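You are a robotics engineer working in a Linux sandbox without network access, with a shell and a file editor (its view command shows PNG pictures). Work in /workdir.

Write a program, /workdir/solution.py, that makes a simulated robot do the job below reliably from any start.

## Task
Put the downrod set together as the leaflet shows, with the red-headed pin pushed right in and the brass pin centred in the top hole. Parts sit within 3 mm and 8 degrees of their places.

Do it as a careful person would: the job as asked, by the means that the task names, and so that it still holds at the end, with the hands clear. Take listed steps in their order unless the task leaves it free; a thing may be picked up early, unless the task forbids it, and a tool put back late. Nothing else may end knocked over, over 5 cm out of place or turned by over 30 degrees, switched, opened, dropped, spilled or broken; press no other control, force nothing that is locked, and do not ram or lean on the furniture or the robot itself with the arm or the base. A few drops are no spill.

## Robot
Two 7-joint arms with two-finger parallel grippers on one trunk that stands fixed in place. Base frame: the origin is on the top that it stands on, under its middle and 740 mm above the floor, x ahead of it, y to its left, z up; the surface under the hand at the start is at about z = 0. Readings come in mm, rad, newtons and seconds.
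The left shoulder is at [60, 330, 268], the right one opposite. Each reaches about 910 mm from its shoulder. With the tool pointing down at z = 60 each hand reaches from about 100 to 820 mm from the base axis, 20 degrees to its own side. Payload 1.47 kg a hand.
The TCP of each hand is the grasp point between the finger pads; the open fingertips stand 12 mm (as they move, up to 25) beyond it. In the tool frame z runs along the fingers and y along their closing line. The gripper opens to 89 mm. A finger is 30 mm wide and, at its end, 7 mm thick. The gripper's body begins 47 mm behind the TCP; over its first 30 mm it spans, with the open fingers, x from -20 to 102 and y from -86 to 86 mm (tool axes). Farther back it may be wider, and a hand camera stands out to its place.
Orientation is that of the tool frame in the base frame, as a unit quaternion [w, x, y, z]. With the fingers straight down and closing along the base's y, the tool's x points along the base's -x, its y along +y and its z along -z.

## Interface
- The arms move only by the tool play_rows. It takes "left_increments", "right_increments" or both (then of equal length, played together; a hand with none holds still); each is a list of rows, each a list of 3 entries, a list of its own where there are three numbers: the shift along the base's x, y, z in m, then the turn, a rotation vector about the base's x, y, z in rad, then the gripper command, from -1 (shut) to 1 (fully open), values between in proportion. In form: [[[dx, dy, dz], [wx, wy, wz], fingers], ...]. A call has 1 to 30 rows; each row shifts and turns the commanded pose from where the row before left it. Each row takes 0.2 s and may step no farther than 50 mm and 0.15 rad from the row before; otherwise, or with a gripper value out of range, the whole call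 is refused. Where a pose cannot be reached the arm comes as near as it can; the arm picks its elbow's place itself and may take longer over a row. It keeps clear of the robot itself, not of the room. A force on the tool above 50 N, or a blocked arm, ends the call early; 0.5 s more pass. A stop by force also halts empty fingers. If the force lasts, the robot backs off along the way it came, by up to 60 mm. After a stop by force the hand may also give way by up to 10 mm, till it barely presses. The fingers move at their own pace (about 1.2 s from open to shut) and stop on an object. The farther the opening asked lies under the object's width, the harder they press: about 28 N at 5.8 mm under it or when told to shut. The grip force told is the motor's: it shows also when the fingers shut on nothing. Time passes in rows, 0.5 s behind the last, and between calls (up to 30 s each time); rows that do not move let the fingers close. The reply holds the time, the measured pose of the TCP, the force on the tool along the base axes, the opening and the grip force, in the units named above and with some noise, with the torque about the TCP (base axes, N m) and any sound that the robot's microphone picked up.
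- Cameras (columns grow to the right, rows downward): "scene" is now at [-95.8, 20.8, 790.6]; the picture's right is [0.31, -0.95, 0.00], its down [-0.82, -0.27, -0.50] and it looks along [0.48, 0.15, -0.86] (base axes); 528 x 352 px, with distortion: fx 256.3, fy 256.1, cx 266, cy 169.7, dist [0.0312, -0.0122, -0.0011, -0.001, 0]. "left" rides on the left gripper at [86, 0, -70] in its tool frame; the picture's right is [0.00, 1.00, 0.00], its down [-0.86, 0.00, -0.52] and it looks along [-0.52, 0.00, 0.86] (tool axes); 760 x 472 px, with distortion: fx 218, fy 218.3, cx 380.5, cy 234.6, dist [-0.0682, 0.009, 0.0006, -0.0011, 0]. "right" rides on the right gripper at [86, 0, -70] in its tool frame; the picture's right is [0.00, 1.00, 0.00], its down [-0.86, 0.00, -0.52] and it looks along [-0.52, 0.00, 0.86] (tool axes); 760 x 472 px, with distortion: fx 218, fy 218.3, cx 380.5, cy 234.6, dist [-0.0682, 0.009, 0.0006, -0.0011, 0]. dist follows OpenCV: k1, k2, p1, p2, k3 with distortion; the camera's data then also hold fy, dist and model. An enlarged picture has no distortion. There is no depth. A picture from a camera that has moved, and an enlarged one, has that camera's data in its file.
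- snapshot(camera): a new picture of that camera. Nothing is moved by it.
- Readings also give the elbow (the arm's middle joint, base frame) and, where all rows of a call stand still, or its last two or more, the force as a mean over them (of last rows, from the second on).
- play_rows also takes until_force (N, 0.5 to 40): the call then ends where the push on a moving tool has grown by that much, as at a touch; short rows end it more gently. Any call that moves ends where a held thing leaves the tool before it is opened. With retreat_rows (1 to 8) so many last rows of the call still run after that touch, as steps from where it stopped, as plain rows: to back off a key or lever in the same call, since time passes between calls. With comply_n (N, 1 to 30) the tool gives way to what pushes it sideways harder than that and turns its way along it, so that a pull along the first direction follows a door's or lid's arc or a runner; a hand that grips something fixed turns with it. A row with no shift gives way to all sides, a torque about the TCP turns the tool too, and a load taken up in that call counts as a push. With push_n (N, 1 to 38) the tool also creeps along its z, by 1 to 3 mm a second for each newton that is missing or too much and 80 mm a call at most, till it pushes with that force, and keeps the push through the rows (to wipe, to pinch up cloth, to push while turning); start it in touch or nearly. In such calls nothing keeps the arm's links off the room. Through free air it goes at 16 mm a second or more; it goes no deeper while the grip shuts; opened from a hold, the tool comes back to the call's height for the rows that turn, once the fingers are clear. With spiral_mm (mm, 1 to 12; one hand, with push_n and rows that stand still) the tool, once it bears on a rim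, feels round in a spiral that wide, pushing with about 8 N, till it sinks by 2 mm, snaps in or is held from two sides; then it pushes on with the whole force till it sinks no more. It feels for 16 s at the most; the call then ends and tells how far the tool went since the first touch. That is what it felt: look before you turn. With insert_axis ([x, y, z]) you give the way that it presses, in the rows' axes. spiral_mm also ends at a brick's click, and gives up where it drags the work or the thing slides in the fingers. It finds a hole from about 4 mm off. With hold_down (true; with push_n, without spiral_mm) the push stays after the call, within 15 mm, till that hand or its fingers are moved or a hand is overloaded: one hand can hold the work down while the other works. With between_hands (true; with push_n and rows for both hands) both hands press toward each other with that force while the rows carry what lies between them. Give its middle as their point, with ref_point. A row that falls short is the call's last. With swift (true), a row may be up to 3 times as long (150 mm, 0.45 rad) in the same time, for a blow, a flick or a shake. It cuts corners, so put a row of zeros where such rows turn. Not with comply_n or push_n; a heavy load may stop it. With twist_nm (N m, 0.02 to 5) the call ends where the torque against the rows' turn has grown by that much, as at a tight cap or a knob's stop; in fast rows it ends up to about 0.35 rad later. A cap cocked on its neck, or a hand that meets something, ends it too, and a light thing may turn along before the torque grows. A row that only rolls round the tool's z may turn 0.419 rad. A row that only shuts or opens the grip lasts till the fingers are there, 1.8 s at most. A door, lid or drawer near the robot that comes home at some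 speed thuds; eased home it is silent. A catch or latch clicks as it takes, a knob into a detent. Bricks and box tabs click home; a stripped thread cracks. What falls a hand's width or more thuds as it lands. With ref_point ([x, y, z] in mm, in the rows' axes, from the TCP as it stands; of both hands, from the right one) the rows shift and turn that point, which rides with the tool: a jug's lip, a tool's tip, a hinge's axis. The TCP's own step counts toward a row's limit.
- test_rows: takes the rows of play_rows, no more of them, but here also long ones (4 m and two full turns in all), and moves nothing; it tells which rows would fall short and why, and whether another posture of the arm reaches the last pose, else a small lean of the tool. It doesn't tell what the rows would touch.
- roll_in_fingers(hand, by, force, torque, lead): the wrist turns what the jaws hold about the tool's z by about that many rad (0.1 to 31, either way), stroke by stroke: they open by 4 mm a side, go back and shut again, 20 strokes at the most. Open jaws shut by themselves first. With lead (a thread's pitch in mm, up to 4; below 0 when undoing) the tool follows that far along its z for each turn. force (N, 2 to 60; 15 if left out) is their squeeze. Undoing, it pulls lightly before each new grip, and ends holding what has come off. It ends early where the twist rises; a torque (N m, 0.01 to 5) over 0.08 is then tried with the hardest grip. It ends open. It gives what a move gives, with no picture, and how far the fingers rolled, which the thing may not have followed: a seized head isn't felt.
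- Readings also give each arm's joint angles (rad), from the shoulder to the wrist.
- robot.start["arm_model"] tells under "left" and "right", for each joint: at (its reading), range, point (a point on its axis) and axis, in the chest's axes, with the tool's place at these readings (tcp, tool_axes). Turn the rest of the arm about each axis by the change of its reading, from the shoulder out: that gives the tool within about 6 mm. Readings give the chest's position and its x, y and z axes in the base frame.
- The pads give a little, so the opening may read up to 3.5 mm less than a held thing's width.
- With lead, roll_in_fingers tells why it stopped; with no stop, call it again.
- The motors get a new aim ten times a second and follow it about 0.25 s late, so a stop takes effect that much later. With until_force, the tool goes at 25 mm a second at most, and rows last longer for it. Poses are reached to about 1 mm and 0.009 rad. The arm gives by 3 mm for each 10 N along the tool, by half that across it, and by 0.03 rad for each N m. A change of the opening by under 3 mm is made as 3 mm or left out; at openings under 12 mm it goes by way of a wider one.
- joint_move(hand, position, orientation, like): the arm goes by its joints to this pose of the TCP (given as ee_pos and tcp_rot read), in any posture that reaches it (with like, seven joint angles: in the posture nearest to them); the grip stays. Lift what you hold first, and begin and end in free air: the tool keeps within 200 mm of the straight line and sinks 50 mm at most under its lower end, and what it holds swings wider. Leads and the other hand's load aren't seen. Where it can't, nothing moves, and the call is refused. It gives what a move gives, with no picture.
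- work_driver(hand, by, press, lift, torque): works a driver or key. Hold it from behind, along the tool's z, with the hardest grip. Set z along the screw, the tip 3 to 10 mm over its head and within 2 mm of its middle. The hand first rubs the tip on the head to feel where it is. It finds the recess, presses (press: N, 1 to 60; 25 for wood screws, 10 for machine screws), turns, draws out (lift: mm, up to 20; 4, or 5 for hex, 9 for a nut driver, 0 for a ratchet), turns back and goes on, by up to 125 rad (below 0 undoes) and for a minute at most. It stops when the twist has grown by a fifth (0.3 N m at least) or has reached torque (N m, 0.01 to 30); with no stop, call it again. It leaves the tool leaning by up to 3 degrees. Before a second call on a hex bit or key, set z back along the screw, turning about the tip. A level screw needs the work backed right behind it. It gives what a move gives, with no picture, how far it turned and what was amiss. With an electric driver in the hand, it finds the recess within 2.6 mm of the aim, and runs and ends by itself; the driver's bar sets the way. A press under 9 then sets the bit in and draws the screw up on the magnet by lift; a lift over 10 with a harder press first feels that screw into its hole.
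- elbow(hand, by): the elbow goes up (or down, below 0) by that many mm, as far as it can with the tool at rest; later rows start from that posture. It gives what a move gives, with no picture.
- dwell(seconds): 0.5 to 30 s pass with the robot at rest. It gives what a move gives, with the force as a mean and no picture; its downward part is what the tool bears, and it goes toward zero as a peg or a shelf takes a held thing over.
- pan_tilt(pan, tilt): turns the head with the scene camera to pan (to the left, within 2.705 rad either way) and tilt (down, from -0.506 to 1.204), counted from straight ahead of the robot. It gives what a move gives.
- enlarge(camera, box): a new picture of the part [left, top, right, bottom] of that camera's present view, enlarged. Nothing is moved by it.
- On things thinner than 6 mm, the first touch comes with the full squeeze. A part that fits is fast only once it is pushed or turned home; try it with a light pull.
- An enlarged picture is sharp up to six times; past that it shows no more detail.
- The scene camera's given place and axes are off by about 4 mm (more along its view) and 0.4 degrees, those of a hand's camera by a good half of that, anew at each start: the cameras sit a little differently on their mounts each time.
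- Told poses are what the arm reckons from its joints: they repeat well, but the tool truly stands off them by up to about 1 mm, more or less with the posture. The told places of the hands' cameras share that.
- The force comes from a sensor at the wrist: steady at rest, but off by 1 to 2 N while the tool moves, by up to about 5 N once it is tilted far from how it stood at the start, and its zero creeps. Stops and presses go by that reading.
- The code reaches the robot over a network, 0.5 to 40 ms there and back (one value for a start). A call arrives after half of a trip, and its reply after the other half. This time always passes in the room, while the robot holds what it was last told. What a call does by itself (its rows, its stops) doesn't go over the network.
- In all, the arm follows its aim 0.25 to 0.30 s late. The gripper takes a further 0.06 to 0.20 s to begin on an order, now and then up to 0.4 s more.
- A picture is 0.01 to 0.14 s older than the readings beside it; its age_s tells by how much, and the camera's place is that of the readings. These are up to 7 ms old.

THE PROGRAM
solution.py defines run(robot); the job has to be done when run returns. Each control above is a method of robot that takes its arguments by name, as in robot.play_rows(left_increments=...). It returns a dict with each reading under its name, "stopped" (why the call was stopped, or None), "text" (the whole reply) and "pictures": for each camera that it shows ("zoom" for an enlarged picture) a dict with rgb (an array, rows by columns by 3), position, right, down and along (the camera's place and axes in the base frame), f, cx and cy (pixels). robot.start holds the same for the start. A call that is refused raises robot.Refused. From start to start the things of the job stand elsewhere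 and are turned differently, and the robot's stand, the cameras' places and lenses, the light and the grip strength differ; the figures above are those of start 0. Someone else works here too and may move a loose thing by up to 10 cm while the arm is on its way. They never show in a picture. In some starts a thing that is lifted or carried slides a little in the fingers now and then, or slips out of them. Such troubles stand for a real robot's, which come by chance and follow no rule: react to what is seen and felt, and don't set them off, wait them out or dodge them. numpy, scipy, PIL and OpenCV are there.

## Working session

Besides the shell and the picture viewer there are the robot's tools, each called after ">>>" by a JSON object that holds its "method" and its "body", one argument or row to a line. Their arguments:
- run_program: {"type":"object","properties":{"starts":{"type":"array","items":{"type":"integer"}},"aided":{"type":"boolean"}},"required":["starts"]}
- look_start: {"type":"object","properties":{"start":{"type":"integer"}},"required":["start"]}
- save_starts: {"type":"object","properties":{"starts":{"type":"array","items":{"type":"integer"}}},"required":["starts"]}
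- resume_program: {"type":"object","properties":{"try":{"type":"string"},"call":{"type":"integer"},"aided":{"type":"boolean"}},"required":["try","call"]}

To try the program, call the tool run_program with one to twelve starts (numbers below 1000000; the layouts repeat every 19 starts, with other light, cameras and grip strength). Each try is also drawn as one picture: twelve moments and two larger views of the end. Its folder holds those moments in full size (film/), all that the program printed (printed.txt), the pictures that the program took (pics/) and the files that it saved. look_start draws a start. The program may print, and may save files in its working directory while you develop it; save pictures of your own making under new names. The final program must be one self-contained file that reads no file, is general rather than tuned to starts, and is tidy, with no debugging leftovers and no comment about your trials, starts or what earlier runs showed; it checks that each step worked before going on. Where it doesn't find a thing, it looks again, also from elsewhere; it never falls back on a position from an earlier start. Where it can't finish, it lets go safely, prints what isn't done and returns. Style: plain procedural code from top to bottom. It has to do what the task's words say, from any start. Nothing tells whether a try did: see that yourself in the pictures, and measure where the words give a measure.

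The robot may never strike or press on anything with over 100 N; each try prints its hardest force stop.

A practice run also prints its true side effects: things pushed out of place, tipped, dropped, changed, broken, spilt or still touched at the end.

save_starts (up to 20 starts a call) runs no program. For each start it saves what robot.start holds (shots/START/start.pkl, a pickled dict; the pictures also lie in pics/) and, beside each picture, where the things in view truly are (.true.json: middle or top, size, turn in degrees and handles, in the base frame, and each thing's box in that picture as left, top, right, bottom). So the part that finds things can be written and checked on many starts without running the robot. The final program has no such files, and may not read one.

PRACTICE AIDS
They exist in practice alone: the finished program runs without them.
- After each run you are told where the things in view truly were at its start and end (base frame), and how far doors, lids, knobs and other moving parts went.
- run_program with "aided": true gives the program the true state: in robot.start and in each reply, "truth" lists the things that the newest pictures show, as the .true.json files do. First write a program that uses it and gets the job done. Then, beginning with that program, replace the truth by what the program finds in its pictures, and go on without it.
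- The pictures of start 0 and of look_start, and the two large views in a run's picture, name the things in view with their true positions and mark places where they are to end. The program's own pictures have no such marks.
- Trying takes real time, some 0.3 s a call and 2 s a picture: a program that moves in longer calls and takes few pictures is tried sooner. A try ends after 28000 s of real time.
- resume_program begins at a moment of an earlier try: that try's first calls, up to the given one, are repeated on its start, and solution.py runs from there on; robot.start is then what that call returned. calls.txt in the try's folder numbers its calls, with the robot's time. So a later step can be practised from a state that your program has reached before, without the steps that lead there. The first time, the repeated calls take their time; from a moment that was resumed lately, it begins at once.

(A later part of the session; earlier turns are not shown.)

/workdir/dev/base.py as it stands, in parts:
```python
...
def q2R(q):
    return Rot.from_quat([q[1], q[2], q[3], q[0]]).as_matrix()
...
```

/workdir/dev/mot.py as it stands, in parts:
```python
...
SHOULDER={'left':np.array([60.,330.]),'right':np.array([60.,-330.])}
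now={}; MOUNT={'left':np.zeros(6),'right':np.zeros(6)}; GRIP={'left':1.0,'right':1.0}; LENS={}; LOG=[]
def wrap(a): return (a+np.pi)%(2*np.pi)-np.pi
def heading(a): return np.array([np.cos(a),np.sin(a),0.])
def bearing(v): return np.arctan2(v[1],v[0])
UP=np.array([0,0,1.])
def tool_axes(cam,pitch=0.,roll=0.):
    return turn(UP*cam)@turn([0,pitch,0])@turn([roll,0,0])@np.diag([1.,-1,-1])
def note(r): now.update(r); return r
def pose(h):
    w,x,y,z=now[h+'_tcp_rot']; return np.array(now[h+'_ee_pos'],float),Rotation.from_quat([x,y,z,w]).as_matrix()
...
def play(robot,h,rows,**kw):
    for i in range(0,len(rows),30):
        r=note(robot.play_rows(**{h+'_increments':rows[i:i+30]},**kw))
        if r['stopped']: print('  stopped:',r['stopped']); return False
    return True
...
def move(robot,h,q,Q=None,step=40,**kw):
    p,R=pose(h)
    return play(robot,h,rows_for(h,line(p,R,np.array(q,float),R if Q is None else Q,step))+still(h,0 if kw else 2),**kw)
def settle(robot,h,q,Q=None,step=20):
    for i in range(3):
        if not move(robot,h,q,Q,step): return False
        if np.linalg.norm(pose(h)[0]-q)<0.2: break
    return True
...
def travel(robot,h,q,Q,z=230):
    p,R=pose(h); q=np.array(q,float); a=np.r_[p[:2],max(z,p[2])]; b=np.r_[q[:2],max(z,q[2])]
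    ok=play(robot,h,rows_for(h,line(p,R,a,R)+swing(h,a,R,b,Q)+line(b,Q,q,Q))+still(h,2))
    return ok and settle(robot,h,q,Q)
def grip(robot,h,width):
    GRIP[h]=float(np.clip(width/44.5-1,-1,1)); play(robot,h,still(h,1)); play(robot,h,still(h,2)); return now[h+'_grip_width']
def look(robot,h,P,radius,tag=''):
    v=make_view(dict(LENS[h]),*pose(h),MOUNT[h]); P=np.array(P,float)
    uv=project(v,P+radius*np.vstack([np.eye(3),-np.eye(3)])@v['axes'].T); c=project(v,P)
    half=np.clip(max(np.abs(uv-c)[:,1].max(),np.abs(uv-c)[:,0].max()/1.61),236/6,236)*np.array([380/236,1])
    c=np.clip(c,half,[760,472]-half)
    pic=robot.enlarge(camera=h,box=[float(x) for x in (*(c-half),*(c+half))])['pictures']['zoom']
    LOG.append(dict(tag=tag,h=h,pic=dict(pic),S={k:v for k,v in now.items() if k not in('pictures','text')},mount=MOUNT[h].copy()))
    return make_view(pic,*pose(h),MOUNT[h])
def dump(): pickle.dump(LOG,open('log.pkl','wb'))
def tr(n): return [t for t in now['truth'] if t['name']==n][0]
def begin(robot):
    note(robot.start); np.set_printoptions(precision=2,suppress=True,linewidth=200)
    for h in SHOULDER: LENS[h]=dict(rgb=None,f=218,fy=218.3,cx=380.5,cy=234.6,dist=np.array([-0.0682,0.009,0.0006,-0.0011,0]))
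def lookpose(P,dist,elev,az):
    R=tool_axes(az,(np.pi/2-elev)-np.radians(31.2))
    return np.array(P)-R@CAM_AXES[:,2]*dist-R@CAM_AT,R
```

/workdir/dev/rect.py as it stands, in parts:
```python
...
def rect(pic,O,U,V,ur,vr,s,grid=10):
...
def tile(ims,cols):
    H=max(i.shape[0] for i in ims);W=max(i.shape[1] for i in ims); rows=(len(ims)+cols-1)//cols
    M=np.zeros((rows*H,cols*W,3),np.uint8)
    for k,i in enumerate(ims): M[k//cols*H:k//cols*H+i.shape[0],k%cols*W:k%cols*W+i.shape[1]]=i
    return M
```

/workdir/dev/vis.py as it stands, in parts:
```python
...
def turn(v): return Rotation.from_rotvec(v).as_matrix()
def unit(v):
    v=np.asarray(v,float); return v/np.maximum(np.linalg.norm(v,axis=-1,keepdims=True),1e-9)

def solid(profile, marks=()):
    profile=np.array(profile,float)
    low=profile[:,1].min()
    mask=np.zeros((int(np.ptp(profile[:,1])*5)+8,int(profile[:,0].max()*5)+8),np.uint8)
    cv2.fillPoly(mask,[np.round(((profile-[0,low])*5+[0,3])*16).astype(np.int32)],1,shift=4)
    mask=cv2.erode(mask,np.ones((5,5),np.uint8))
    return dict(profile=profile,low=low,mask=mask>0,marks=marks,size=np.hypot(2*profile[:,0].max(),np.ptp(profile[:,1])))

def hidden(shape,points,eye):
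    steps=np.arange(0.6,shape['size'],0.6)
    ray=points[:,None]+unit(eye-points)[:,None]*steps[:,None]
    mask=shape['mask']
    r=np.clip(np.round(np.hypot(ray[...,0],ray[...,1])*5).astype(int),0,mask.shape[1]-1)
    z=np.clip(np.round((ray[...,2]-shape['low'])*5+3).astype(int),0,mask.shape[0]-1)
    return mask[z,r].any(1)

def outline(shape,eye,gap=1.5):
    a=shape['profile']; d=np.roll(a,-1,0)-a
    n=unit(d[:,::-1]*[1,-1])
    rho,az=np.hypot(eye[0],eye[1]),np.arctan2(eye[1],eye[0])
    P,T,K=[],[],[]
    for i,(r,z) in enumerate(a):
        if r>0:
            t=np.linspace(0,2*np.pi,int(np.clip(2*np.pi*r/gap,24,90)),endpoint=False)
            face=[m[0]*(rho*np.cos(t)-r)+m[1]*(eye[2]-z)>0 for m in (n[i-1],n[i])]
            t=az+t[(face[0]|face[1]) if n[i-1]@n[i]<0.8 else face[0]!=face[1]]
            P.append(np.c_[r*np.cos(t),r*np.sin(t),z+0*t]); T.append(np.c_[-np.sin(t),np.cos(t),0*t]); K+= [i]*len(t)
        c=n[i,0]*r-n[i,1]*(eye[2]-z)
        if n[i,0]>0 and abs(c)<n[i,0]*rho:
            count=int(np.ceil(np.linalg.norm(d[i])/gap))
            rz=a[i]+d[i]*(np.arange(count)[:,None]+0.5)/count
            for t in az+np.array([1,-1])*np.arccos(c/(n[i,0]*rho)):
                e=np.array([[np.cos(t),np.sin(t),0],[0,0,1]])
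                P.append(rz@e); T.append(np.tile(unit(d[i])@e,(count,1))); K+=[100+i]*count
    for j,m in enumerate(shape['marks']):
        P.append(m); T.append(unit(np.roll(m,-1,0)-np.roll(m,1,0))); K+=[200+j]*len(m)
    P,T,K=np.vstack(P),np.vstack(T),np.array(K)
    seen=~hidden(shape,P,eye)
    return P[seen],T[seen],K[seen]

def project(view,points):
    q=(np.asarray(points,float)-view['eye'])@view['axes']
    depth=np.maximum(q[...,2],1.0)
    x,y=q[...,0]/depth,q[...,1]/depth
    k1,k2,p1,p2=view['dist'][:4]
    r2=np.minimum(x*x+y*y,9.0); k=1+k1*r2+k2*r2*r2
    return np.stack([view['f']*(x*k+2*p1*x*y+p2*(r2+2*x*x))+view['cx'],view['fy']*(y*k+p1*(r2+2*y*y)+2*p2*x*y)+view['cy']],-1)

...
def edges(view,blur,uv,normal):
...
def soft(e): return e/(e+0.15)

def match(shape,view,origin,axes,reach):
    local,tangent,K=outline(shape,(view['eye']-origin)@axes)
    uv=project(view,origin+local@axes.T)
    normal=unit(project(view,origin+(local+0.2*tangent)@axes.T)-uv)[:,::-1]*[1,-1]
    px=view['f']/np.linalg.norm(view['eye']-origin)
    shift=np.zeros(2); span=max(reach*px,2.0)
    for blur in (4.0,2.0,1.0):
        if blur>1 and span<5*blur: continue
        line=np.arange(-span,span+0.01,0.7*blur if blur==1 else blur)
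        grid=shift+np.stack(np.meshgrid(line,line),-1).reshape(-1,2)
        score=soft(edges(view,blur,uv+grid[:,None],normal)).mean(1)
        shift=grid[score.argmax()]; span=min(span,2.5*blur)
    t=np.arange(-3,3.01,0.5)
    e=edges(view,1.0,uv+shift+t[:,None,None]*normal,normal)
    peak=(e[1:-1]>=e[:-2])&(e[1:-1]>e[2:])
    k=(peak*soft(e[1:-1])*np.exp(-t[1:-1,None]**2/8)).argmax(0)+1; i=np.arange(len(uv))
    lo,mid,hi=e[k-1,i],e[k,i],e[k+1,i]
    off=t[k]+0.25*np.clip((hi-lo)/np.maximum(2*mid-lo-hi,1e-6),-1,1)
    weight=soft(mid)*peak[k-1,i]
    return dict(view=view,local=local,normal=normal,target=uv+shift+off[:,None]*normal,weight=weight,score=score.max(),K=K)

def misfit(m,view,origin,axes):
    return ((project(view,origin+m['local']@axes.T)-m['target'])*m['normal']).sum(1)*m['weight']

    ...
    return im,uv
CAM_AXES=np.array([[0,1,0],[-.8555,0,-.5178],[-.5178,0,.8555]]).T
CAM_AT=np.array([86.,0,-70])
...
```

>>> {"method": "run_program", "body": {
  "starts": [0]
}}

```text
start 0: the program ran to its end; ended at 46 s after 45 calls; force stops 0; side effects: none; picture: runs/007_start0/film.png
truly, at the start (base frame, mm): motor coupling middle [408.0, 221.0, 18.0], turned -171.0 degrees; short downrod middle [370.0, 405.0, 73.0], turned -60.0 degrees; red-headed pin middle [428.0, 70.0, 5.0], turned -121.0 degrees; coupling cover middle [204.0, 430.0, 23.0], turned 135.0 degrees; trim ring middle [300.0, 315.0, 6.0], turned 62.0 degrees; ceiling cup middle [410.0, -83.0, 23.0], turned -43.0 degrees; hanger ball middle [190.0, 142.0, 15.0], turned -90.0 degrees; brass pin middle [302.0, 55.0, 6.0], turned -131.0 degrees; downrod leaflet middle [613.0, 196.0, 133.0], turned -93.0 degrees
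truly, at the end (base frame, mm): motor coupling middle [408.0, 221.0, 18.0], turned -171.0 degrees; short downrod middle [370.0, 405.0, 73.0], turned -60.0 degrees; red-headed pin middle [428.0, 70.0, 5.0], turned -121.0 degrees; coupling cover middle [204.0, 430.0, 23.0], turned 135.0 degrees; trim ring middle [300.0, 315.0, 6.0], turned 62.0 degrees; ceiling cup middle [410.0, -83.0, 23.0], turned -43.0 degrees; hanger ball middle [190.0, 142.0, 15.0], turned -90.0 degrees; brass pin middle [302.0, 55.0, 6.0], turned -131.0 degrees; downrod leaflet middle [613.0, 196.0, 133.0], turned -93.0 degrees
3   0.3 150. ] [ 3.25 -3.07 -2.12] [0.1, 0.1, 0.0]
dwell 11.1 [350.3   0.3 150. ] [ 3.25 -3.07 -2.12] [0.0, 0.1, 0.1]
dwell 12.1 [350.3   0.3 150. ] [ 3.25 -3.07 -2.12] [-0.1, 0.0, 0.1]
still 12.9 [350.3   0.3 150. ] [ 3.25 -3.07 -2.12] [0.0, 0.2, -0.1]
still 13.6 [350.3   0.3 150. ] [ 3.25 -3.07 -2.12] [0.1, 0.1, -0.1]
still 14.4 [350.3   0.3 150. ] [ 3.25 -3.07 -2.12] [0.1, 0.1, -0.1]
[0.2, 0, 0] 15.2 [350.3   0.3 150. ] [ 3.25 -3.07 -2.12] [-0.1, 0.1, 0.1]
[0.2, 0, 0] 15.9 [350.3   0.3 150. ] [ 3.25 -3.07 -2.12] [-0.1, 0.1, 0.2]
[0.2, 0, 0] 16.7 [350.3   0.3 150. ] [ 3.25 -3.07 -2.12] [0.0, 0.1, -0.1]
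[0.2, 0, 0] 17.5 [350.3   0.3 150. ] [ 3.25 -3.07 -2.12] [0.1, 0.2, -0.1]
[-0.2, 0, 0] 18.2 [350.3   0.3 150. ] [ 3.25 -3.07 -2.12] [0.0, 0.1, 0.1]
[-0.2, 0, 0] 19.0 [350.3   0.3 150. ] [ 3.25 -3.07  0.45] [0.0, 0.1, -0.1]
[-0.2, 0, 0] 19.8 [350.3   0.3 150. ] [ 3.25 -3.07 -2.12] [0.1, 0.2, 0.2]
[-0.2, 0, 0] 20.5 [350.3   0.3 150. ] [ 3.25 -3.07 -2.12] [-0.1, 0.1, 0.0]
[0, 0, 0.2] 21.3 [350.3   0.3 150. ] [ 3.25 -3.07 -2.12] [0.1, 0.1, 0.0]
[0, 0, 0.2] 22.1 [350.3   0.3 150. ] [ 3.25 -3.07 -2.12] [0.0, 0.2, 0.0]
[0, 0, 0.2] 22.8 [350.1   0.3 151. ] [ 3.25 -3.07 -2.12] [0.1, 0.2, 0.0]
[0, 0, -0.2] 23.6 [349.9   0.1 150.7] [ 3.25 -3.07 -2.12] [-0.1, 0.0, -0.1]
[0, 0, -0.2] 24.4 [350.    0.2 150.7] [ 3.25 -3.07 -2.12] [-0.1, 0.2, -0.1]
[0, 0, -0.2] 25.1 [350.2   0.2 149.7] [ 3.25 -3.07 -2.12] [-0.1, 0.1, -0.1]
[0, 1, 0] 25.9 [349.5   1.1 150.4] [ 3.25 -3.07  0.45] [0.0, 0.0, -0.2]
   dwell 26.9 [349.6   1.  150.4] [ 3.25 -3.07 -2.12] [0.0, 0.0, 0.0]
[0, -1, 0] 27.6 [349.9  -0.1 150.4] [ 3.25 -3.07 -2.12] [0.2, 0.2, -0.1]
   dwell 28.6 [349.8   0.1 150.4] [ 3.25 -3.07 -2.12] [0.0, 0.3, 0.2]
[20, 0, 0] 29.4 [370.4   0.2 150.8] [ 3.25 -3.07  0.45] [0.1, 0.1, -0.1]
   dwell 30.4 [370.    0.  150.6] [ 3.25 -3.07 -2.12] [0.1, 0.1, -0.1]
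[-20, 0, 0] 31.2 [350.   -0.6 149.9] [ 3.25 -3.07  0.45] [0.0, 0.1, 0.1]
   dwell 32.2 [350.2  -0.2 150. ] [ 3.25 -3.07 -2.12] [0.1, 0.4, 0.2]
[0, 0, 40] 33.0 [349.9   0.2 190.6] [ 3.94 -4.95  0.45] [0.3, 0.2, 0.4]
   dwell 34.0 [350.2  -0.2 190.2] [ 3.25 -3.07 -2.12] [0.0, -0.1, -0.1]
[0, 0, -40] 34.7 [349.4   0.1 150.4] [ 3.25 -3.07 -2.12] [-0.3, -0.1, 0.2]
   dwell 35.7 [349.7   0.2 150.4] [ 3.25 -3.07  0.45] [-0.2, -0.2, 0.1]
settle 39.2 [350.1   0.2 150.2] [-6.15 -6.5   0.45] [0.1, 0.2, -0.2]
settle 42.7 [350.1  -0.2 149.9] [ 3.25 -3.07  0.45] [0.0, 0.1, 0.0]
settle 46.2 [349.8   0.4 149.8] [-1.88 -0.69 -5.88] [-0.2, 0.3, 0.1]
```

```bash
cd /workdir; python3 - <<'EOF'
import sys; sys.path.insert(0,'/workdir/dev')
from rect import *
from vis import *
import json
np.set_printoptions(precision=3,suppress=True,linewidth=200)
A=sum([pickle.load(open(f'runs/{r}_start0/log.pkl','rb')) for r in('004','006')],[])+pickle.load(open('runs/005_start0/log.pkl','rb'))[:8]
for h in('left','right'):
    M=[];y=[];y2=[]
    for e in A:
        if e['h']!=h: continue
        R=q2R(e['S'][h+'_tcp_rot']); RC=Rotation.from_matrix(np.stack([e['pic'][k] for k in('right','down','along')],1)).as_matrix()@CAM_AXES.T
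        M.append(np.hstack([R,np.eye(3)])); y.append(Rotation.from_matrix(RC@R.T).as_rotvec()*1000); y2.append(e['pic']['position']-e['S'][h+'_ee_pos'])
    M=np.vstack(M)
    for yy in(y,y2):
        yy=np.hstack(yy); x=np.linalg.lstsq(M,yy,rcond=None)[0]; print(h,x,(M@x-yy).std())
def load(f):
    d=json.load(open(f+'.json')); d={k:np.array(v) if isinstance(v,list) else v for k,v in d.items()}; d['rgb']=cv2.imread(f+'.png')[...,::-1].copy(); return d
p=load('runs/003_start0/pics/032_zoom'); q=load('runs/003_start0/pics/035_zoom')
a=np.radians(-121); U=np.array([np.cos(a),np.sin(a),0.11]); V=np.array([-np.sin(a),np.cos(a),0])
a=np.radians(-131); U2=np.array([np.cos(a),np.sin(a),0.0]); V2=np.array([-np.sin(a),np.cos(a),0])
cv2.imwrite('pics/m1.png',tile([rect(p,[428,70,5],unit(U),V,(-32,32),(-12,12),16,5),rect(q,[302,55,6],U2,V2,(-32,32),(-12,12),16,5)],1))
EOF
```

```text
left [-0.105  0.867 -0.061 -1.243 -2.071 -0.941] 0.8182534051586842
left [ 85.61   -0.046 -70.434   0.201  -0.684   0.044] 0.16314470966833838
right [-0.135  1.134  0.548 -0.74  -2.532 -0.244] 0.7057535808822831
right [ 85.72    0.03  -70.339  -0.878  -0.614  -0.614] 0.16913494235028384
```

View /workdir/pics/m1.png

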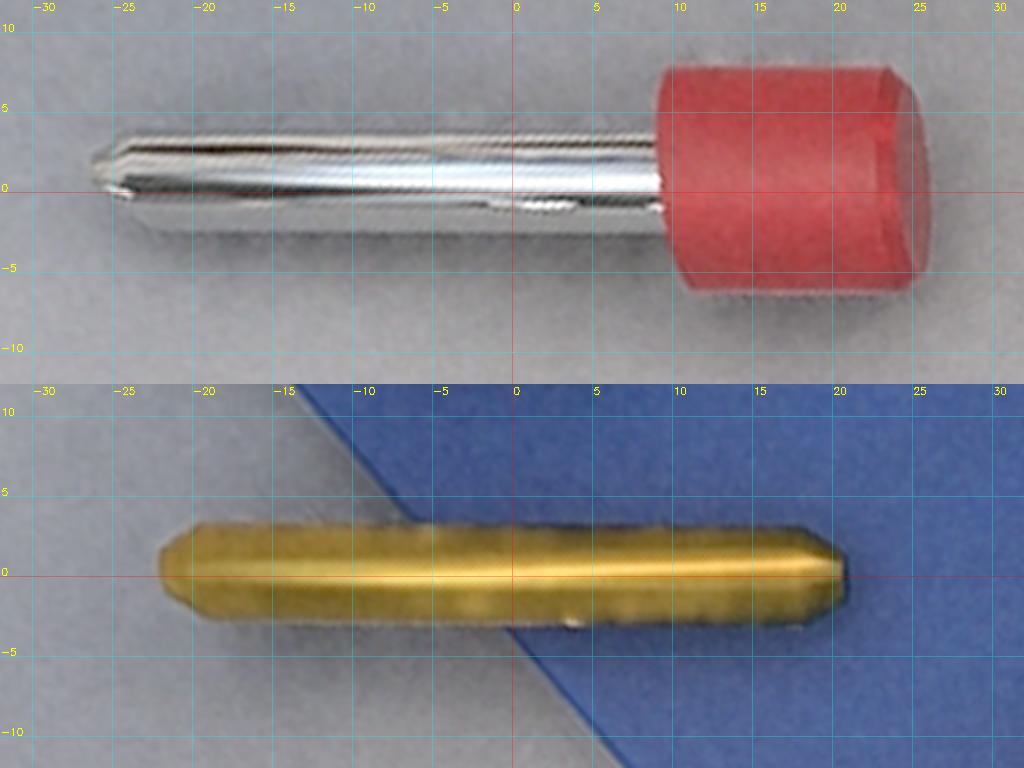

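```bash
cd /workdir; python3 - <<'EOF'
s=open('dev/vis.py').read()
s=s[:s.index('CAM_AXES=np.array')]+'''CAM_AXES=turn([0,-0.5434,0])@np.array([[0.,-1,0],[1,0,0],[0,0,1]])
CAM_AT=np.array([85.7,0,-70.4])
def make_view(pic,cal):
    tool=turn(cal['tilt'])@Rotation.from_matrix(np.stack([pic[k] for k in('right','down','along')],1)).as_matrix()@CAM_AXES.T
    v=dict(rgb=pic['rgb'],f=pic['f'],fy=pic.get('fy',pic['f']),cx=pic['cx'],cy=pic['cy'],dist=pic.get('dist',np.zeros(5)),tool=tool,tcp=pic['position']+cal['shift']-tool@CAM_AT)
    return mounted(v,cal['mount'])
def mounted(v,mount):
    v.update(eye=v['tcp']+v['tool']@(CAM_AT+mount[:3]),axes=v['tool']@turn(mount[3:])@CAM_AXES); return v
def cross_hole(R,z,r,side):
    t=np.linspace(0,2*np.pi,20,endpoint=False); y=r*np.cos(t)
    return np.c_[side*np.sqrt(R*R-y*y),y,z+r*np.sin(t)]
def bolt_hole(R,a,r,z):
    t=np.linspace(0,2*np.pi,14,endpoint=False)
    return np.c_[R*np.cos(a)+r*np.cos(t),R*np.sin(a)+r*np.sin(t),z+0*t]
def fit(shape,views,origin,axes,spread,reach=3,frame=np.eye(3),pivot=0):
    spread=np.array(spread,float); free=spread>0; x=np.zeros(free.sum()); origin=np.array(origin,float)
    def place(x):
        d=np.zeros(6); d[free]=x*spread[free]; M=turn(frame@d[3:])@axes
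        return origin+frame@d[:3]+(axes-M)[:,2]*pivot,M
    for r in (reach,reach/2,min(reach/4,0.5),0):
        found=[match(shape,v,*place(x),r) for v in views]
        x=least_squares(lambda x:np.hstack([0.5*misfit(m,m['view'],*place(x)) for m in found]+[x]),x,loss='soft_l1',f_scale=0.5,max_nfev=10).x
    return (*place(x),np.mean([m['score'] for m in found]))
def spin(shape,view,origin,axes):
    yaws=np.radians(np.arange(0,180,1.0)); P=np.vstack(shape['marks']); T=np.vstack([unit(np.roll(m,-1,0)-np.roll(m,1,0)) for m in shape['marks']])
    score=[]
    for a in yaws:
        M=axes@turn([0,0,a]); seen=~hidden(shape,P,(view['eye']-origin)@M)
        uv=project(view,origin+P@M.T); n=unit(project(view,origin+(P+0.2*T)@M.T)-uv)[:,::-1]*[1,-1]
        score.append(((soft(edges(view,1.0,uv,n))-0.35)*seen).sum())
    return axes@turn([0,0,yaws[np.argmax(score)]]),max(score)
SH=dict(
coupling=solid([(10.8,0),(36,0),(36,4.5),(18,4.5),(16,6.5),(16,36),(11.8,36),(10.8,34.2)],[bolt_hole(27,np.pi/4+k*np.pi/2,2.7,4.5) for k in range(4)]+[cross_hole(16,21.7,3.25,s) for s in (1,-1)]),
ring=solid([(11.9,0),(23.4,0),(24,0.6),(24,10.4),(23.4,11),(11.9,11),(10.95,9.9),(10.95,1)]),
ball=solid([(12,0),(15.5,0),(19,5),(21.2,11),(22.5,17),(23,23),(23,29),(22,30),(12,30),(11,29),(11,1)]),
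cup=solid([(11.2,0),(22,0),(28,4),(32,8),(40,18),(46.4,29),(49.3,39),(50,46),(48.4,46),(47.5,39),(44.5,29),(38.5,18.5),(31,9),(27,5),(22,2.5),(11.2,1.6)]),
cover=solid([(38,0),(40,0),(40,22),(37,26),(28,32),(16.7,35),(16.7,45.2),(15.9,46),(10.9,46),(10.9,32),(38,22)]),
rod=solid([(8.6,0),(9.7,0),(10.5,0.8),(10.5,144.2),(9.7,145),(8.6,145)],[cross_hole(10.5,127.4,3.2,s) for s in (1,-1)]),
red=solid([(0,0),(1.2,0),(3,2.8),(3,36),(6.6,36),(6.6,49),(5.7,50),(0,50)]),
brass=solid([(0,0),(1.2,0),(3,2.8),(3,39.2),(1.2,42),(0,42)]),
)
'''
open('dev/vis.py','w').write(s)
s=open('dev/mot.py').read()
s=s.replace("MOUNT={'left':np.zeros(6),'right':np.zeros(6)}","CAL={h:dict(tilt=np.zeros(3),shift=np.zeros(3),mount=np.zeros(6)) for h in SHOULDER}")
s=s[:s.index('def look(')]+'''def picture(robot,h,P,radius,tag=''):
    p,R=pose(h); v=mounted(dict(LENS[h],tcp=p,tool=R),CAL[h]['mount']); P=np.array(P,float)
    uv=project(v,P+radius*np.vstack([np.eye(3),-np.eye(3)])@v['axes'].T); c=project(v,P)
    half=np.clip(max(np.abs(uv-c)[:,1].max(),np.abs(uv-c)[:,0].max()/1.61),236/6,236)*np.array([380/236,1])
    c=np.clip(c,half,[760,472]-half)
    pic=robot.enlarge(camera=h,box=[float(x) for x in (*(c-half),*(c+half))])['pictures']['zoom']
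    LOG.append(dict(tag=tag,h=h,pic=dict(pic),S={k:v for k,v in now.items() if k not in('pictures','text')},cal=dict(CAL[h])))
    return pic
def look(robot,h,P,radius,tag=''): return make_view(picture(robot,h,P,radius,tag),CAL[h])
'''+s[s.index('def dump('):]+'''
def azim(h,P): return bearing(np.array(P[:2])-SHOULDER[h])
def calibrate(robot,h,P):
    pics=[]; dw=[]; tcps=[]
    for c,zs in ((np.pi/2,(260,75)),(-np.pi/2,(75,260)),(0,(150,))):
        for z in zs:
            travel(robot,h,[P[0],P[1],z],tool_axes(azim(h,P)+c),200); note(robot.dwell(seconds=0.5))
            pics.append(picture(robot,h,[P[0],P[1],18],48,'cal')); v=make_view(pics[-1],CAL[h]); p,R=pose(h)
            dw.append(Rotation.from_matrix(R@v['tool'].T).as_rotvec()); tcps.append(p)
    CAL[h]['tilt']=np.mean(dw,0); CAL[h]['shift']=np.mean([p-make_view(k,CAL[h])['tcp'] for p,k in zip(tcps,pics)],0)
    V=[make_view(k,CAL[h]) for k in pics]; sh=SH['coupling']
    o,M,s=fit(sh,V[1:2],[P[0],P[1],0],np.eye(3),[5,5,5,0,0,0],8); M,s2=spin(sh,V[1],o,M)
    x0=np.r_[np.zeros(6),P[0],P[1],0,0]; x=x0.copy(); sig=np.r_[[2.5]*3,[0.005]*3,5,5,0.5,0.1]
    for reach in (7,2,0.5,0):
        F=[match(sh,mounted(v,x[:6]),x[6:9],turn(UP*x[9])@M,reach) for v in V]
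        x=least_squares(lambda x:np.hstack([0.2*misfit(m,mounted(m['view'],x[:6]),x[6:9],turn(UP*x[9])@M) for m in F]+[(x-x0)/sig]),x,loss='soft_l1',x_scale=sig,max_nfev=20).x
    CAL[h]['mount']=x[:6]; M=turn(UP*x[9])@M
    print(h,'cal',{k:v.round(5).tolist() for k,v in CAL[h].items()},x[6:9],np.degrees(bearing(M[:,0])),[round(m['score'],2) for m in F],s2)
    return x[6:9],M
def tip_at(w): return float(np.interp(w,[0,20,45,67,89],[25.3,25.3,23.3,19.3,12]))
def park(robot,h):
    P={'left':[300,480,300],'right':[300,-400,300]}[h]; travel(robot,h,P,tool_axes(azim(h,P)),250)
def say(t,h): print(t,now['time_s'],pose(h)[0],'F',now[h+'_force'],'w',now[h+'_grip_width'],now[h+'_grip_force'],now[h+'_joint angles'])
def sayt(*ns):
    for n in ns:
        for t in now.get('truth',[]):
            if n in t['name']: print('    truth',t['name'],t['centre'],t['yaw'],t['tilt'])
'''
open('dev/mot.py','w').write(s)
EOF
python3 -c "
import sys; sys.path.insert(0,'dev')
from vis import *; print(CAM_AXES.T)"
cat dev/vis.py dev/mot.py > solution.py; cat >> solution.py <<'EOF'
def run(robot):
    begin(robot)
    try: go(robot)
    finally: dump()
def go(robot):
    C=np.array(tr('motor coupling')['centre']); ROD=np.array(tr('short downrod')['centre'])
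    park(robot,'left'); calibrate(robot,'right',C); park(robot,'right')
    h='left'; o,M=calibrate(robot,h,C)
    W=np.array([330,190,0.])
    a=bearing(M[:,0]); da=wrap(2*(0-a))/2; c=azim(h,o)
    grip(robot,h,55)
    travel(robot,h,[o[0],o[1],16+24.5],tool_axes(c),100); say('at coupling',h)
    grip(robot,h,0); say('gripped',h); p0=pose(h)[0]
    move(robot,h,p0+UP*30); say('lifted',h)
    travel(robot,h,[W[0],W[1],p0[2]+3],tool_axes(c+da),p0[2]+30)
    move(robot,h,[W[0],W[1],p0[2]-3],until_force=4); say('down',h)
    grip(robot,h,55); move(robot,h,[W[0],W[1],90])
    v=look(robot,h,W+18*UP,45,'coup'); o,M,s=fit(SH['coupling'],[v],W,np.eye(3),[3,3,0.3,0,0,0.1],3); print('coupling',o,np.degrees(bearing(M[:,0])),s); sayt('coupling')
    W,WM=o,M
    # rod
    c=np.radians(-60); travel(robot,h,[ROD[0],ROD[1],200],tool_axes(c),220)
    v=look(robot,h,[ROD[0],ROD[1],130],30,'rod'); o,M,s=fit(SH['rod'],[v],[ROD[0],ROD[1],0],np.eye(3),[3,3,0.3,0.01,0.01,0],4,pivot=145)
    M,s2=spin(SH['rod'],v,o,M); o,M,s=fit(SH['rod'],[v],o,M,[3,3,0.3,0.01,0.01,0.05],1,pivot=145); a=bearing(M[:,0]); top=o+145*M[:,2]; print('rod',top,M[:,2],np.degrees(a),s,s2)
    grip(robot,h,40); settle(robot,h,top-UP*8,tool_axes(c)); grip(robot,h,0); say('rod gripped',h)
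    p0,R0=pose(h); move(robot,h,p0+UP*60,step=20); say('lifted',h)
    da=wrap(2*(bearing(WM[:,0])-a))/2
    travel(robot,h,[W[0],W[1],p0[2]+46],turn(UP*da)@R0,p0[2]+60)
    p,R=pose(h); ro=p+R@R0.T@(o-p0); rM=R@R0.T@M
    v=look(robot,h,W+UP*45,40,'rodin')
    o2,M2,s=fit(SH['coupling'],[v],W,WM,[1,1,0.3,0,0,0.02],2); print('coupling',o2,s)
    o3,M3,s=fit(SH['rod'],[v],ro,rM,[1,1,0.5,0.01,0.01,0],2); print('rod in hand',ro,o3,M3[:,2],s)
    d=(o2-o3)*[1,1,0]; settle(robot,h,p+d-UP*6); say('aligned',h)
    for i in range(9):
        ok=play(robot,h,[[[0,0,-0.005],[0,0,0],-1]],until_force=8); say('down',h)
        if not ok: break
    sayt('coupling','rod')
    grip(robot,h,40); p=pose(h)[0]; move(robot,h,p+UP*60)
    p,R=lookpose(W+UP*80,260,np.radians(40),0.0); travel(robot,h,p,R,220)
    v=look(robot,h,W+UP*20,40,'coup'); o2,M2,s=fit(SH['coupling'],[v],W,WM,[1,1,0.3,0,0,0.02],2); print('coupling',o2,np.degrees(bearing(M2[:,0])),s)
    v=look(robot,h,W+UP*130,30,'rod'); o3,M3,s=fit(SH['rod'],[v],o2,M2,[.3,.3,3,0.01,0.01,0.05],3); print('rod',o3,M3[:,2],np.degrees(bearing(M3[:,0])),s); sayt('coupling','rod')
    park(robot,h)
EOF
```

```text
[[ 0.          1.          0.        ]
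 [-0.85595566  0.         -0.51704922]
 [-0.51704922  0.          0.85595566]]
```

>>> {"method": "run_program", "body": {
  "starts": [0],
  "aided": true
}}

```text
start 0: the program ran to its end; ended at 178 s after 130 calls; force stops 0; side effects: none; picture: runs/008_start0/film.png
truly, at the start (base frame, mm): motor coupling middle [408.0, 221.0, 18.0], turned -171.0 degrees; short downrod middle [370.0, 405.0, 73.0], turned -60.0 degrees; red-headed pin middle [428.0, 70.0, 5.0], turned -121.0 degrees; coupling cover middle [204.0, 430.0, 23.0], turned 135.0 degrees; trim ring middle [300.0, 315.0, 6.0], turned 62.0 degrees; ceiling cup middle [410.0, -83.0, 23.0], turned -43.0 degrees; hanger ball middle [190.0, 142.0, 15.0], turned -90.0 degrees; brass pin middle [302.0, 55.0, 6.0], turned -131.0 degrees; downrod leaflet middle [613.0, 196.0, 133.0], turned -93.0 degrees
truly, at the end (base frame, mm): motor coupling middle [330.0, 190.0, 18.0], turned -180.0 degrees; short downrod middle [330.0, 190.0, 78.0], turned -88.0 degrees; red-headed pin middle [428.0, 70.0, 5.0], turned -121.0 degrees; coupling cover middle [204.0, 430.0, 23.0], turned 135.0 degrees; trim ring middle [300.0, 315.0, 6.0], turned 62.0 degrees; ceiling cup middle [410.0, -83.0, 23.0], turned -43.0 degrees; hanger ball middle [190.0, 142.0, 15.0], turned -90.0 degrees; brass pin middle [302.0, 55.0, 6.0], turned -131.0 degrees
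047, 0.433, -0.014]
coupling [330.23 189.61   0.07] 0.2471277352557218 0.6568855624683808
    truth motor coupling [330.0, 190.0, 18.0] -180.0 0
    truth coupling cover [204.0, 430.0, 23.0] 135.0 0
rod [370.36 404.91 144.85] [ 0.   -0.01  1.  ] 28.517609883986744 0.6143828055166008 10.835003201159775
rod gripped 142.3 [370.1 404.9 136.5] F [-0.2, 0.0, 0.0] w 20.9 28.4 [0.202, -0.424, -0.449, 2.698, -0.239, 0.841, -1.103]
lifted 143.8 [370.1 404.9 196.8] F [-0.1, 0.0, -1.3] w 20.9 27.5 [0.195, -0.532, -0.401, 2.59, -0.227, 1.058, -1.094]
coupling [329.89 189.49   0.08] 0.5632628453470059
rod in hand [330.19 190.2   45.66] [329.81 189.66  45.27] [0.   0.01 1.  ] 0.269865256790632
aligned 153.5 [330.4 189.8 176. ] F [-0.2, 0.1, -1.0] w 20.9 28.1 [0.553, -0.518, -0.073, 2.676, -0.04, 0.984, -1.03]
down 154.3 [330.5 189.8 171.3] F [-0.2, 0.1, -1.2] w 20.9 27.5 [0.553, -0.51, -0.073, 2.684, -0.042, 0.967, -1.03]
down 155.1 [330.4 189.9 166. ] F [-0.2, 0.0, -1.1] w 20.9 27.8 [0.553, -0.501, -0.075, 2.695, -0.042, 0.948, -1.031]
down 155.8 [330.7 189.6 160.9] F [-0.2, -0.1, -1.1] w 20.9 27.7 [0.553, -0.49, -0.075, 2.704, -0.042, 0.929, -1.031]
down 156.6 [330.6 189.5 156.6] F [-0.2, 0.1, -1.1] w 20.9 27.8 [0.553, -0.482, -0.077, 2.71, -0.042, 0.913, -1.031]
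down 157.3 [330.5 189.6 150.8] F [0.0, -0.3, -1.1] w 20.9 28.3 [0.553, -0.471, -0.077, 2.721, -0.042, 0.894, -1.031]
down 158.1 [330.4 189.7 146.2] F [-0.2, 0.0, -1.1] w 20.9 28.4 [0.553, -0.463, -0.077, 2.73, -0.042, 0.874, -1.031]
down 158.9 [330.5 189.6 141.6] F [-0.2, 0.0, -0.4] w 20.9 28.0 [0.553, -0.45, -0.077, 2.737, -0.042, 0.857, -1.031]
  stopped: stopped in row 1 (left hand): the force on the tool changed by as much as was asked; the commanded pose now lies on the row's line, as far along as the tool got
down 159.9 [330.8 189.4 141.6] F [-0.6, 0.2, 0.4] w 20.9 27.4 [0.553, -0.449, -0.077, 2.733, -0.042, 0.859, -1.031]
    truth motor coupling [330.0, 190.0, 18.0] -180.0 0
    truth coupling cover [204.0, 430.0, 23.0] 135.0 0
    truth short downrod [331.0, 190.0, 78.0] -88.0 0
    truth downrod leaflet [613.0, 196.0, 133.0] -93.0 0
coupling [329.46 189.49  -0.59] 0.5103860607045623 0.5859921765932196
rod [329.44 189.72   3.21] [-0.01  0.    1.  ] 0.46794785082594503 0.3966805038274773
    truth motor coupling [330.0, 190.0, 18.0] -180.0 0
    truth coupling cover [204.0, 430.0, 23.0] 135.0 0
    truth short downrod [330.0, 190.0, 78.0] -88.0 0
    truth downrod leaflet [613.0, 196.0, 133.0] -93.0 0
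```

```bash
cd /workdir; d=$(ls -d runs/* | tail -1); cat $d/printed.txt | cut -c1-260; tail -1 $d/calls.txt
```

```text
right cal {'tilt': [0.00073, 0.00203, 0.00113], 'shift': [0.93586, 0.63856, 0.55499], 'mount': [-0.76328, -1.34905, 1.06752, -0.00091, 0.00336, 0.00071]} [408.49 220.38   0.04] 8.823486121904192 [np.float64(0.71), np.float64(0.6), np.float64(0.68), np.float64(
left cal {'tilt': [0.00122, 0.00217, 0.00107], 'shift': [-0.15718, 0.63619, -0.13549], 'mount': [2.22638, 1.34578, -3.05319, 0.00104, 0.00364, -0.00086]} [407.99 220.62  -0.07] 8.804513712715075 [np.float64(0.69), np.float64(0.72), np.float64(0.73), np.float64
at coupling 112.9 [408.1 221.   39.7] F [-0.2, -0.1, -0.1] w 54.7 0.1 [0.229, 0.044, 0.073, 2.637, -0.01, 0.454, -0.002]
gripped 115.3 [408.  221.   39.7] F [-0.4, -0.1, 0.0] w 32.1 27.6 [0.229, 0.044, 0.073, 2.637, -0.009, 0.454, -0.002]
lifted 116.4 [407.9 221.1  70. ] F [-0.2, 0.0, -2.4] w 32.1 27.4 [0.229, -0.051, 0.075, 2.621, 0.005, 0.565, -0.012]
  stopped: stopped in row 1 (left hand): the force on the tool changed by as much as was asked; the commanded pose now lies on the row's line, as far along as the tool got
down 122.9 [329.9 189.5  39.8] F [-0.2, -0.1, -2.4] w 32.1 28.0 [0.325, -0.129, 0.168, 2.838, 0.047, 0.433, -0.014]
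coupling [330.23 189.61   0.07] 0.2471277352557218 0.6568855624683808
    truth motor coupling [330.0, 190.0, 18.0] -180.0 0
    truth coupling cover [204.0, 430.0, 23.0] 135.0 0
rod [370.36 404.91 144.85] [ 0.   -0.01  1.  ] 28.517609883986744 0.6143828055166008 10.835003201159775
rod gripped 142.3 [370.1 404.9 136.5] F [-0.2, 0.0, 0.0] w 20.9 28.4 [0.202, -0.424, -0.449, 2.698, -0.239, 0.841, -1.103]
lifted 143.8 [370.1 404.9 196.8] F [-0.1, 0.0, -1.3] w 20.9 27.5 [0.195, -0.532, -0.401, 2.59, -0.227, 1.058, -1.094]
coupling [329.89 189.49   0.08] 0.5632628453470059
rod in hand [330.19 190.2   45.66] [329.81 189.66  45.27] [0.   0.01 1.  ] 0.269865256790632
aligned 153.5 [330.4 189.8 176. ] F [-0.2, 0.1, -1.0] w 20.9 28.1 [0.553, -0.518, -0.073, 2.676, -0.04, 0.984, -1.03]
down 154.3 [330.5 189.8 171.3] F [-0.2, 0.1, -1.2] w 20.9 27.5 [0.553, -0.51, -0.073, 2.684, -0.042, 0.967, -1.03]
down 155.1 [330.4 189.9 166. ] F [-0.2, 0.0, -1.1] w 20.9 27.8 [0.553, -0.501, -0.075, 2.695, -0.042, 0.948, -1.031]
down 155.8 [330.7 189.6 160.9] F [-0.2, -0.1, -1.1] w 20.9 27.7 [0.553, -0.49, -0.075, 2.704, -0.042, 0.929, -1.031]
down 156.6 [330.6 189.5 156.6] F [-0.2, 0.1, -1.1] w 20.9 27.8 [0.553, -0.482, -0.077, 2.71, -0.042, 0.913, -1.031]
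down 157.3 [330.5 189.6 150.8] F [0.0, -0.3, -1.1] w 20.9 28.3 [0.553, -0.471, -0.077, 2.721, -0.042, 0.894, -1.031]
down 158.1 [330.4 189.7 146.2] F [-0.2, 0.0, -1.1] w 20.9 28.4 [0.553, -0.463, -0.077, 2.73, -0.042, 0.874, -1.031]
down 158.9 [330.5 189.6 141.6] F [-0.2, 0.0, -0.4] w 20.9 28.0 [0.553, -0.45, -0.077, 2.737, -0.042, 0.857, -1.031]
  stopped: stopped in row 1 (left hand): the force on the tool changed by as much as was asked; the commanded pose now lies on the row's line, as far along as the tool got
down 159.9 [330.8 189.4 141.6] F [-0.6, 0.2, 0.4] w 20.9 27.4 [0.553, -0.449, -0.077, 2.733, -0.042, 0.859, -1.031]
    truth motor coupling [330.0, 190.0, 18.0] -180.0 0
    truth coupling cover [204.0, 430.0, 23.0] 135.0 0
    truth short downrod [331.0, 190.0, 78.0] -88.0 0
    truth downrod leaflet [613.0, 196.0, 133.0] -93.0 0
coupling [329.46 189.49  -0.59] 0.5103860607045623 0.5859921765932196
rod [329.44 189.72   3.21] [-0.01  0.    1.  ] 0.46794785082594503 0.3966805038274773
    truth motor coupling [330.0, 190.0, 18.0] -180.0 0
    truth coupling cover [204.0, 430.0, 23.0] 135.0 0
    truth short downrod [330.0, 190.0, 78.0] -88.0 0
    truth downrod leaflet [613.0, 196.0, 133.0] -93.0 0
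130 178.1 s play_rows
```

```bash
cd /workdir; cat > dev/show.py <<'EOF'
import sys,pickle,glob,cv2,numpy as np
sys.path.insert(0,'/workdir/dev')
from rect import tile
run=sys.argv[1]; d=sorted(glob.glob(f'/workdir/runs/{run}*'))[-1] if run!='last' else sorted(glob.glob('/workdir/runs/*'))[-1]
L=pickle.load(open(d+'/log.pkl','rb'))
if len(sys.argv)==2: print(d,[(i,e['tag'],e['h'][0]) for i,e in enumerate(L)]); sys.exit()
cols,sc=int(sys.argv[2]),float(sys.argv[3]); ims=[]
for a in sys.argv[4:]:
    for i in ([int(a)] if a.lstrip('-').isdigit() else [i for i,e in enumerate(L) if e['tag'].startswith(a)]):
        e=L[i]; im=(255*(e['pic']['rgb'][...,::-1]/255.)**0.75).astype(np.uint8)
        for uv in e.get('draw',{}).values():
            for u,v in uv:
                if abs(u)<2000 and abs(v)<2000: cv2.circle(im,(int(round(u)),int(round(v))),1 if sc<0.8 else 0,(0,255,0),-1)
        im=cv2.resize(im[::-1,::-1],None,fx=sc,fy=sc,interpolation=cv2.INTER_AREA); cv2.putText(im,f"{i} {e['tag']} {e['h'][0]}",(3,14),0,0.5,(0,255,255),1); ims.append(im)
cv2.imwrite('/workdir/pics/m1.png',tile(ims,cols))
EOF
python3 dev/show.py last 2 0.8 -4 -3 -2 -1
```

```text
(no output)
```

View /workdir/pics/m1.png

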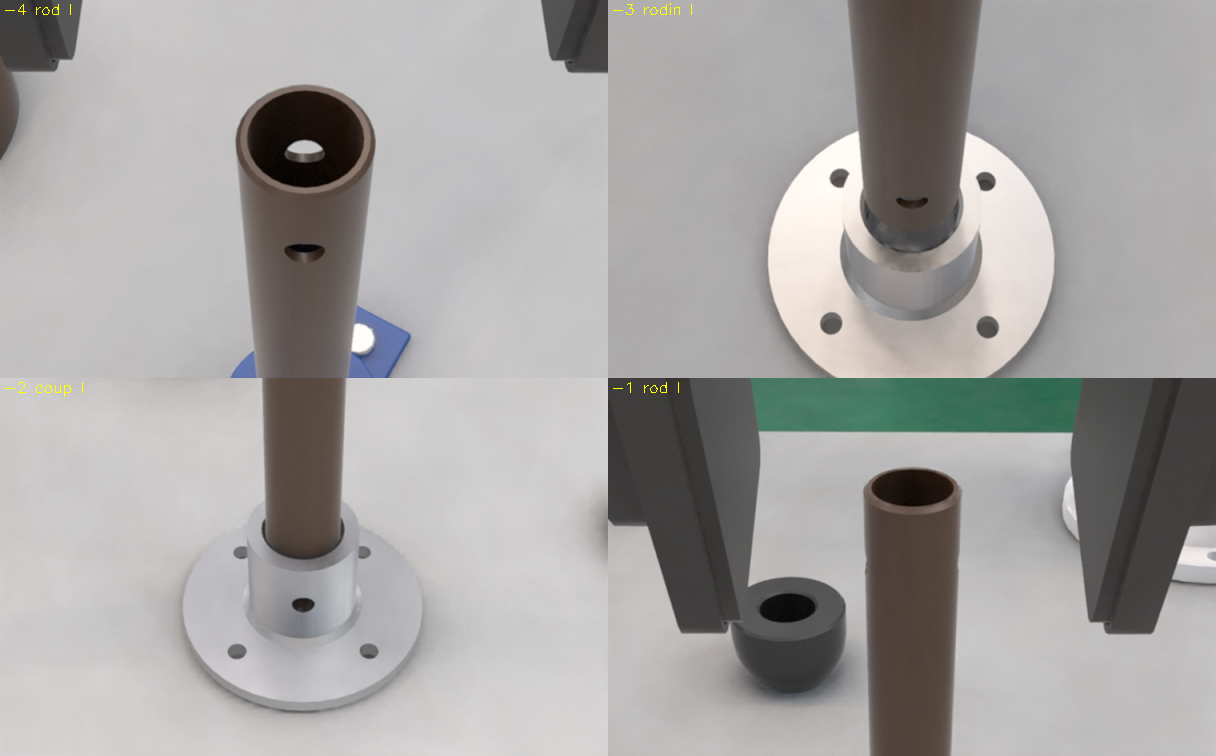

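```bash
cd /workdir; python3 - <<'EOF'
s=open('dev/vis.py').read()
s=s.replace("M=axes@turn([0,0,a]); seen=~hidden(shape,P,(view['eye']-origin)@M)","M=axes@turn([0,0,a]); eye=(view['eye']-origin)@M; seen=~hidden(shape,P,eye)&facing(P,eye)")
s=s.replace("def spin(","def facing(P,eye): return (np.hypot(P[:,0],P[:,1])>20)|((unit(P[:,:2])*unit(eye[:2]-P[:,:2])).sum(1)>0.4)\ndef spin(")
s=s.replace("        P.append(m); T.append(unit(np.roll(m,-1,0)-np.roll(m,1,0))); K+=[200+j]*len(m)","        f=facing(m,eye); P.append(m[f]); T.append(unit(np.roll(m,-1,0)-np.roll(m,1,0))[f]); K+=[200+j]*f.sum()")
s=s.replace("    px=view['f']/np.linalg.norm(view['eye']-origin)\n","""    keep=(np.abs(uv-[380,236])<[376,232]).all(1)
    if keep.sum()<8: keep[:]=True
    local,uv,normal,K=local[keep],uv[keep],normal[keep],K[keep]
    px=view['f']/np.linalg.norm(view['eye']-origin-axes@local.mean(0))
""")
s=s.replace("    return (*place(x),np.mean([m['score'] for m in found]))","""    for m in found:
        if 'log' in m['view']: m['view']['log'].setdefault('draw',{})[id(shape)]=project(m['view'],place(x)[0]+m['local']@place(x)[1].T)
    return (*place(x),np.mean([m['score'] for m in found]))""")
s=s.replace("[cross_hole(10.5,127.4,3.2,s) for s in (1,-1)]","[cross_hole(10.5,z,3.2,s) for s in (1,-1) for z in (17,127.4)]")
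open('dev/vis.py','w').write(s)
s=open('dev/mot.py').read()
s=s.replace("return make_view(picture(robot,h,P,radius,tag),CAL[h])","return dict(make_view(picture(robot,h,P,radius,tag),CAL[h]),log=LOG[-1])")
s+='''
def cal0():
    CAL['right']={k:np.array(v) for k,v in {'tilt': [0.00073, 0.00203, 0.00113], 'shift': [0.93586, 0.63856, 0.55499], 'mount': [-0.76328, -1.34905, 1.06752, -0.00091, 0.00336, 0.00071]}.items()}
    CAL['left']={k:np.array(v) for k,v in {'tilt': [0.00122, 0.00217, 0.00107], 'shift': [-0.15718, 0.63619, -0.13549], 'mount': [2.22638, 1.34578, -3.05319, 0.00104, 0.00364, -0.00086]}.items()}
def run(robot):
    begin(robot); cal0()
    try: go(robot)
    finally: dump()
def axes_along(d):
    d=unit(d); y=unit(np.cross(UP,d)); return np.c_[np.cross(y,d),y,d]
'''
open('dev/mot.py','w').write(s)
EOF
cat > dev/t_rod.py <<'EOF'
def first(robot):
    o=np.array([408,220.6,0]); ROD=np.array(tr('short downrod')['centre']); h='left'
    park(robot,'right')
    W=np.array([320,170,0.]); da=np.radians(-8.8); c=azim(h,o)
    grip(robot,h,55)
    travel(robot,h,[o[0],o[1],16+24.5],tool_axes(c),200)
    grip(robot,h,0); p0=pose(h)[0]
    travel(robot,h,[W[0],W[1],p0[2]+1],tool_axes(c+da),p0[2]+30)
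    grip(robot,h,55); move(robot,h,[W[0],W[1],90])
    v=look(robot,h,W+18*UP,45,'coup'); W,WM,s=fit(SH['coupling'],[v],W,np.eye(3),[3,3,0.3,0,0,0.1],3); print('coupling',W,np.degrees(bearing(WM[:,0])),s)
    c=np.radians(-60); travel(robot,h,[ROD[0],ROD[1],200],tool_axes(c),220)
    v=look(robot,h,[ROD[0],ROD[1],130],30,'rod'); o,M,s=fit(SH['rod'],[v],[ROD[0],ROD[1],0],np.eye(3),[3,3,0.3,0.01,0.01,0],4,pivot=145)
    M,s2=spin(SH['rod'],v,o,M); o,M,s=fit(SH['rod'],[v],o,M,[3,3,0.3,0.01,0.01,0.05],1,pivot=145); a=bearing(M[:,0]); top=o+145*M[:,2]; print('rod',top,M[:,2],np.degrees(a),s,s2)
    grip(robot,h,40); settle(robot,h,top-UP*8,tool_axes(c)); grip(robot,h,0)
    p0,R0=pose(h); move(robot,h,p0+UP*60,step=20)
    da=wrap(2*(bearing(WM[:,0])-a))/2
    travel(robot,h,[W[0],W[1],p0[2]+46],turn(UP*da)@R0,p0[2]+60)
    p,R=pose(h); ro=p+R@R0.T@(o-p0); rM=R@R0.T@M
    v=look(robot,h,W+UP*45,40,'rodin')
    o2,M2,s=fit(SH['coupling'],[v],W,WM,[1,1,0.3,0,0,0.02],2); print('coupling',o2,np.degrees(bearing(M2[:,0])),s)
    o3,M3,s=fit(SH['rod'],[v],ro,rM,[1,1,0.3,0.01,0.01,0.05],2); print('rod in hand',ro,o3,M3[:,2],np.degrees(bearing(M3[:,0])),s)
    d=(o2-o3)*[1,1,0]; settle(robot,h,p+d-UP*6)
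    move(robot,h,p+d-UP*45,until_force=5); say('rod down',h)
    sayt('motor','short')
    grip(robot,h,40); p=pose(h)[0]; move(robot,h,p+UP*60)
    v=look(robot,h,W+UP*20,40,'coup'); o2,M2,s=fit(SH['coupling'],[v],W,WM,[1,1,0.3,0,0,0.02],2); print('coupling',o2,np.degrees(bearing(M2[:,0])),s)
    v=look(robot,h,W+UP*135,30,'rod'); o3,M3,s=fit(SH['rod'],[v],o2+5*UP,M2,[.3,.3,1,0.01,0.01,0.05],3); print('rod',o3,M3[:,2],np.degrees(bearing(M3[:,0])),s); sayt('motor','short')
    grip(robot,h,89); park(robot,h)
    # red pin
    h='right'; t=tr('red-headed pin'); d=unit(heading(np.radians(t['yaw']))+0.11*UP); o=np.array(t['centre'])-25*d; M=axes_along(d); c=bearing(-d)
    V=[]
    for dc in (1.2,0):
        travel(robot,h,[*(o+43*d)[:2],70],tool_axes(c+dc),200); V.append(look(robot,h,o+25*d,32,'red'))
    o,M,s=fit(SH['red'],V,o,M,[2,2,2,0.05,0.05,0],2,frame=M,pivot=25); print('red',o,M[:,2],o+43*M[:,2],s)
    c=bearing(-M[:,2]); head=o+37.5*M[:,2]
    grip(robot,h,30); R=tool_axes(c); settle(robot,h,np.r_[(head-16*R[:,0])[:2],40],R); settle(robot,h,np.r_[(head-16*R[:,0])[:2],27],R); say('at red',h)
    grip(robot,h,0); say('gripped',h); p0,R0=pose(h); lo,lM=R0.T@(o-p0),R0.T@M
    move(robot,h,p0+50*UP); say('lifted',h)
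    v=look(robot,h,o+25*d+50*UP,32,'redheld'); o2,M2,s=fit(SH['red'],[v],v['tcp']+v['tool']@lo,v['tool']@lM,[1,1,0.5,0,0.02,0.02],2,frame=v['tool'],pivot=43)
    print('in hand',lo,lM[:,2],v['tool'].T@(o2-v['tcp']),v['tool'].T@M2[:,2],s)
EOF
cat dev/vis.py dev/mot.py dev/t_rod.py > solution.py; echo "go=first" >> solution.py
```

```text
(no output)
```

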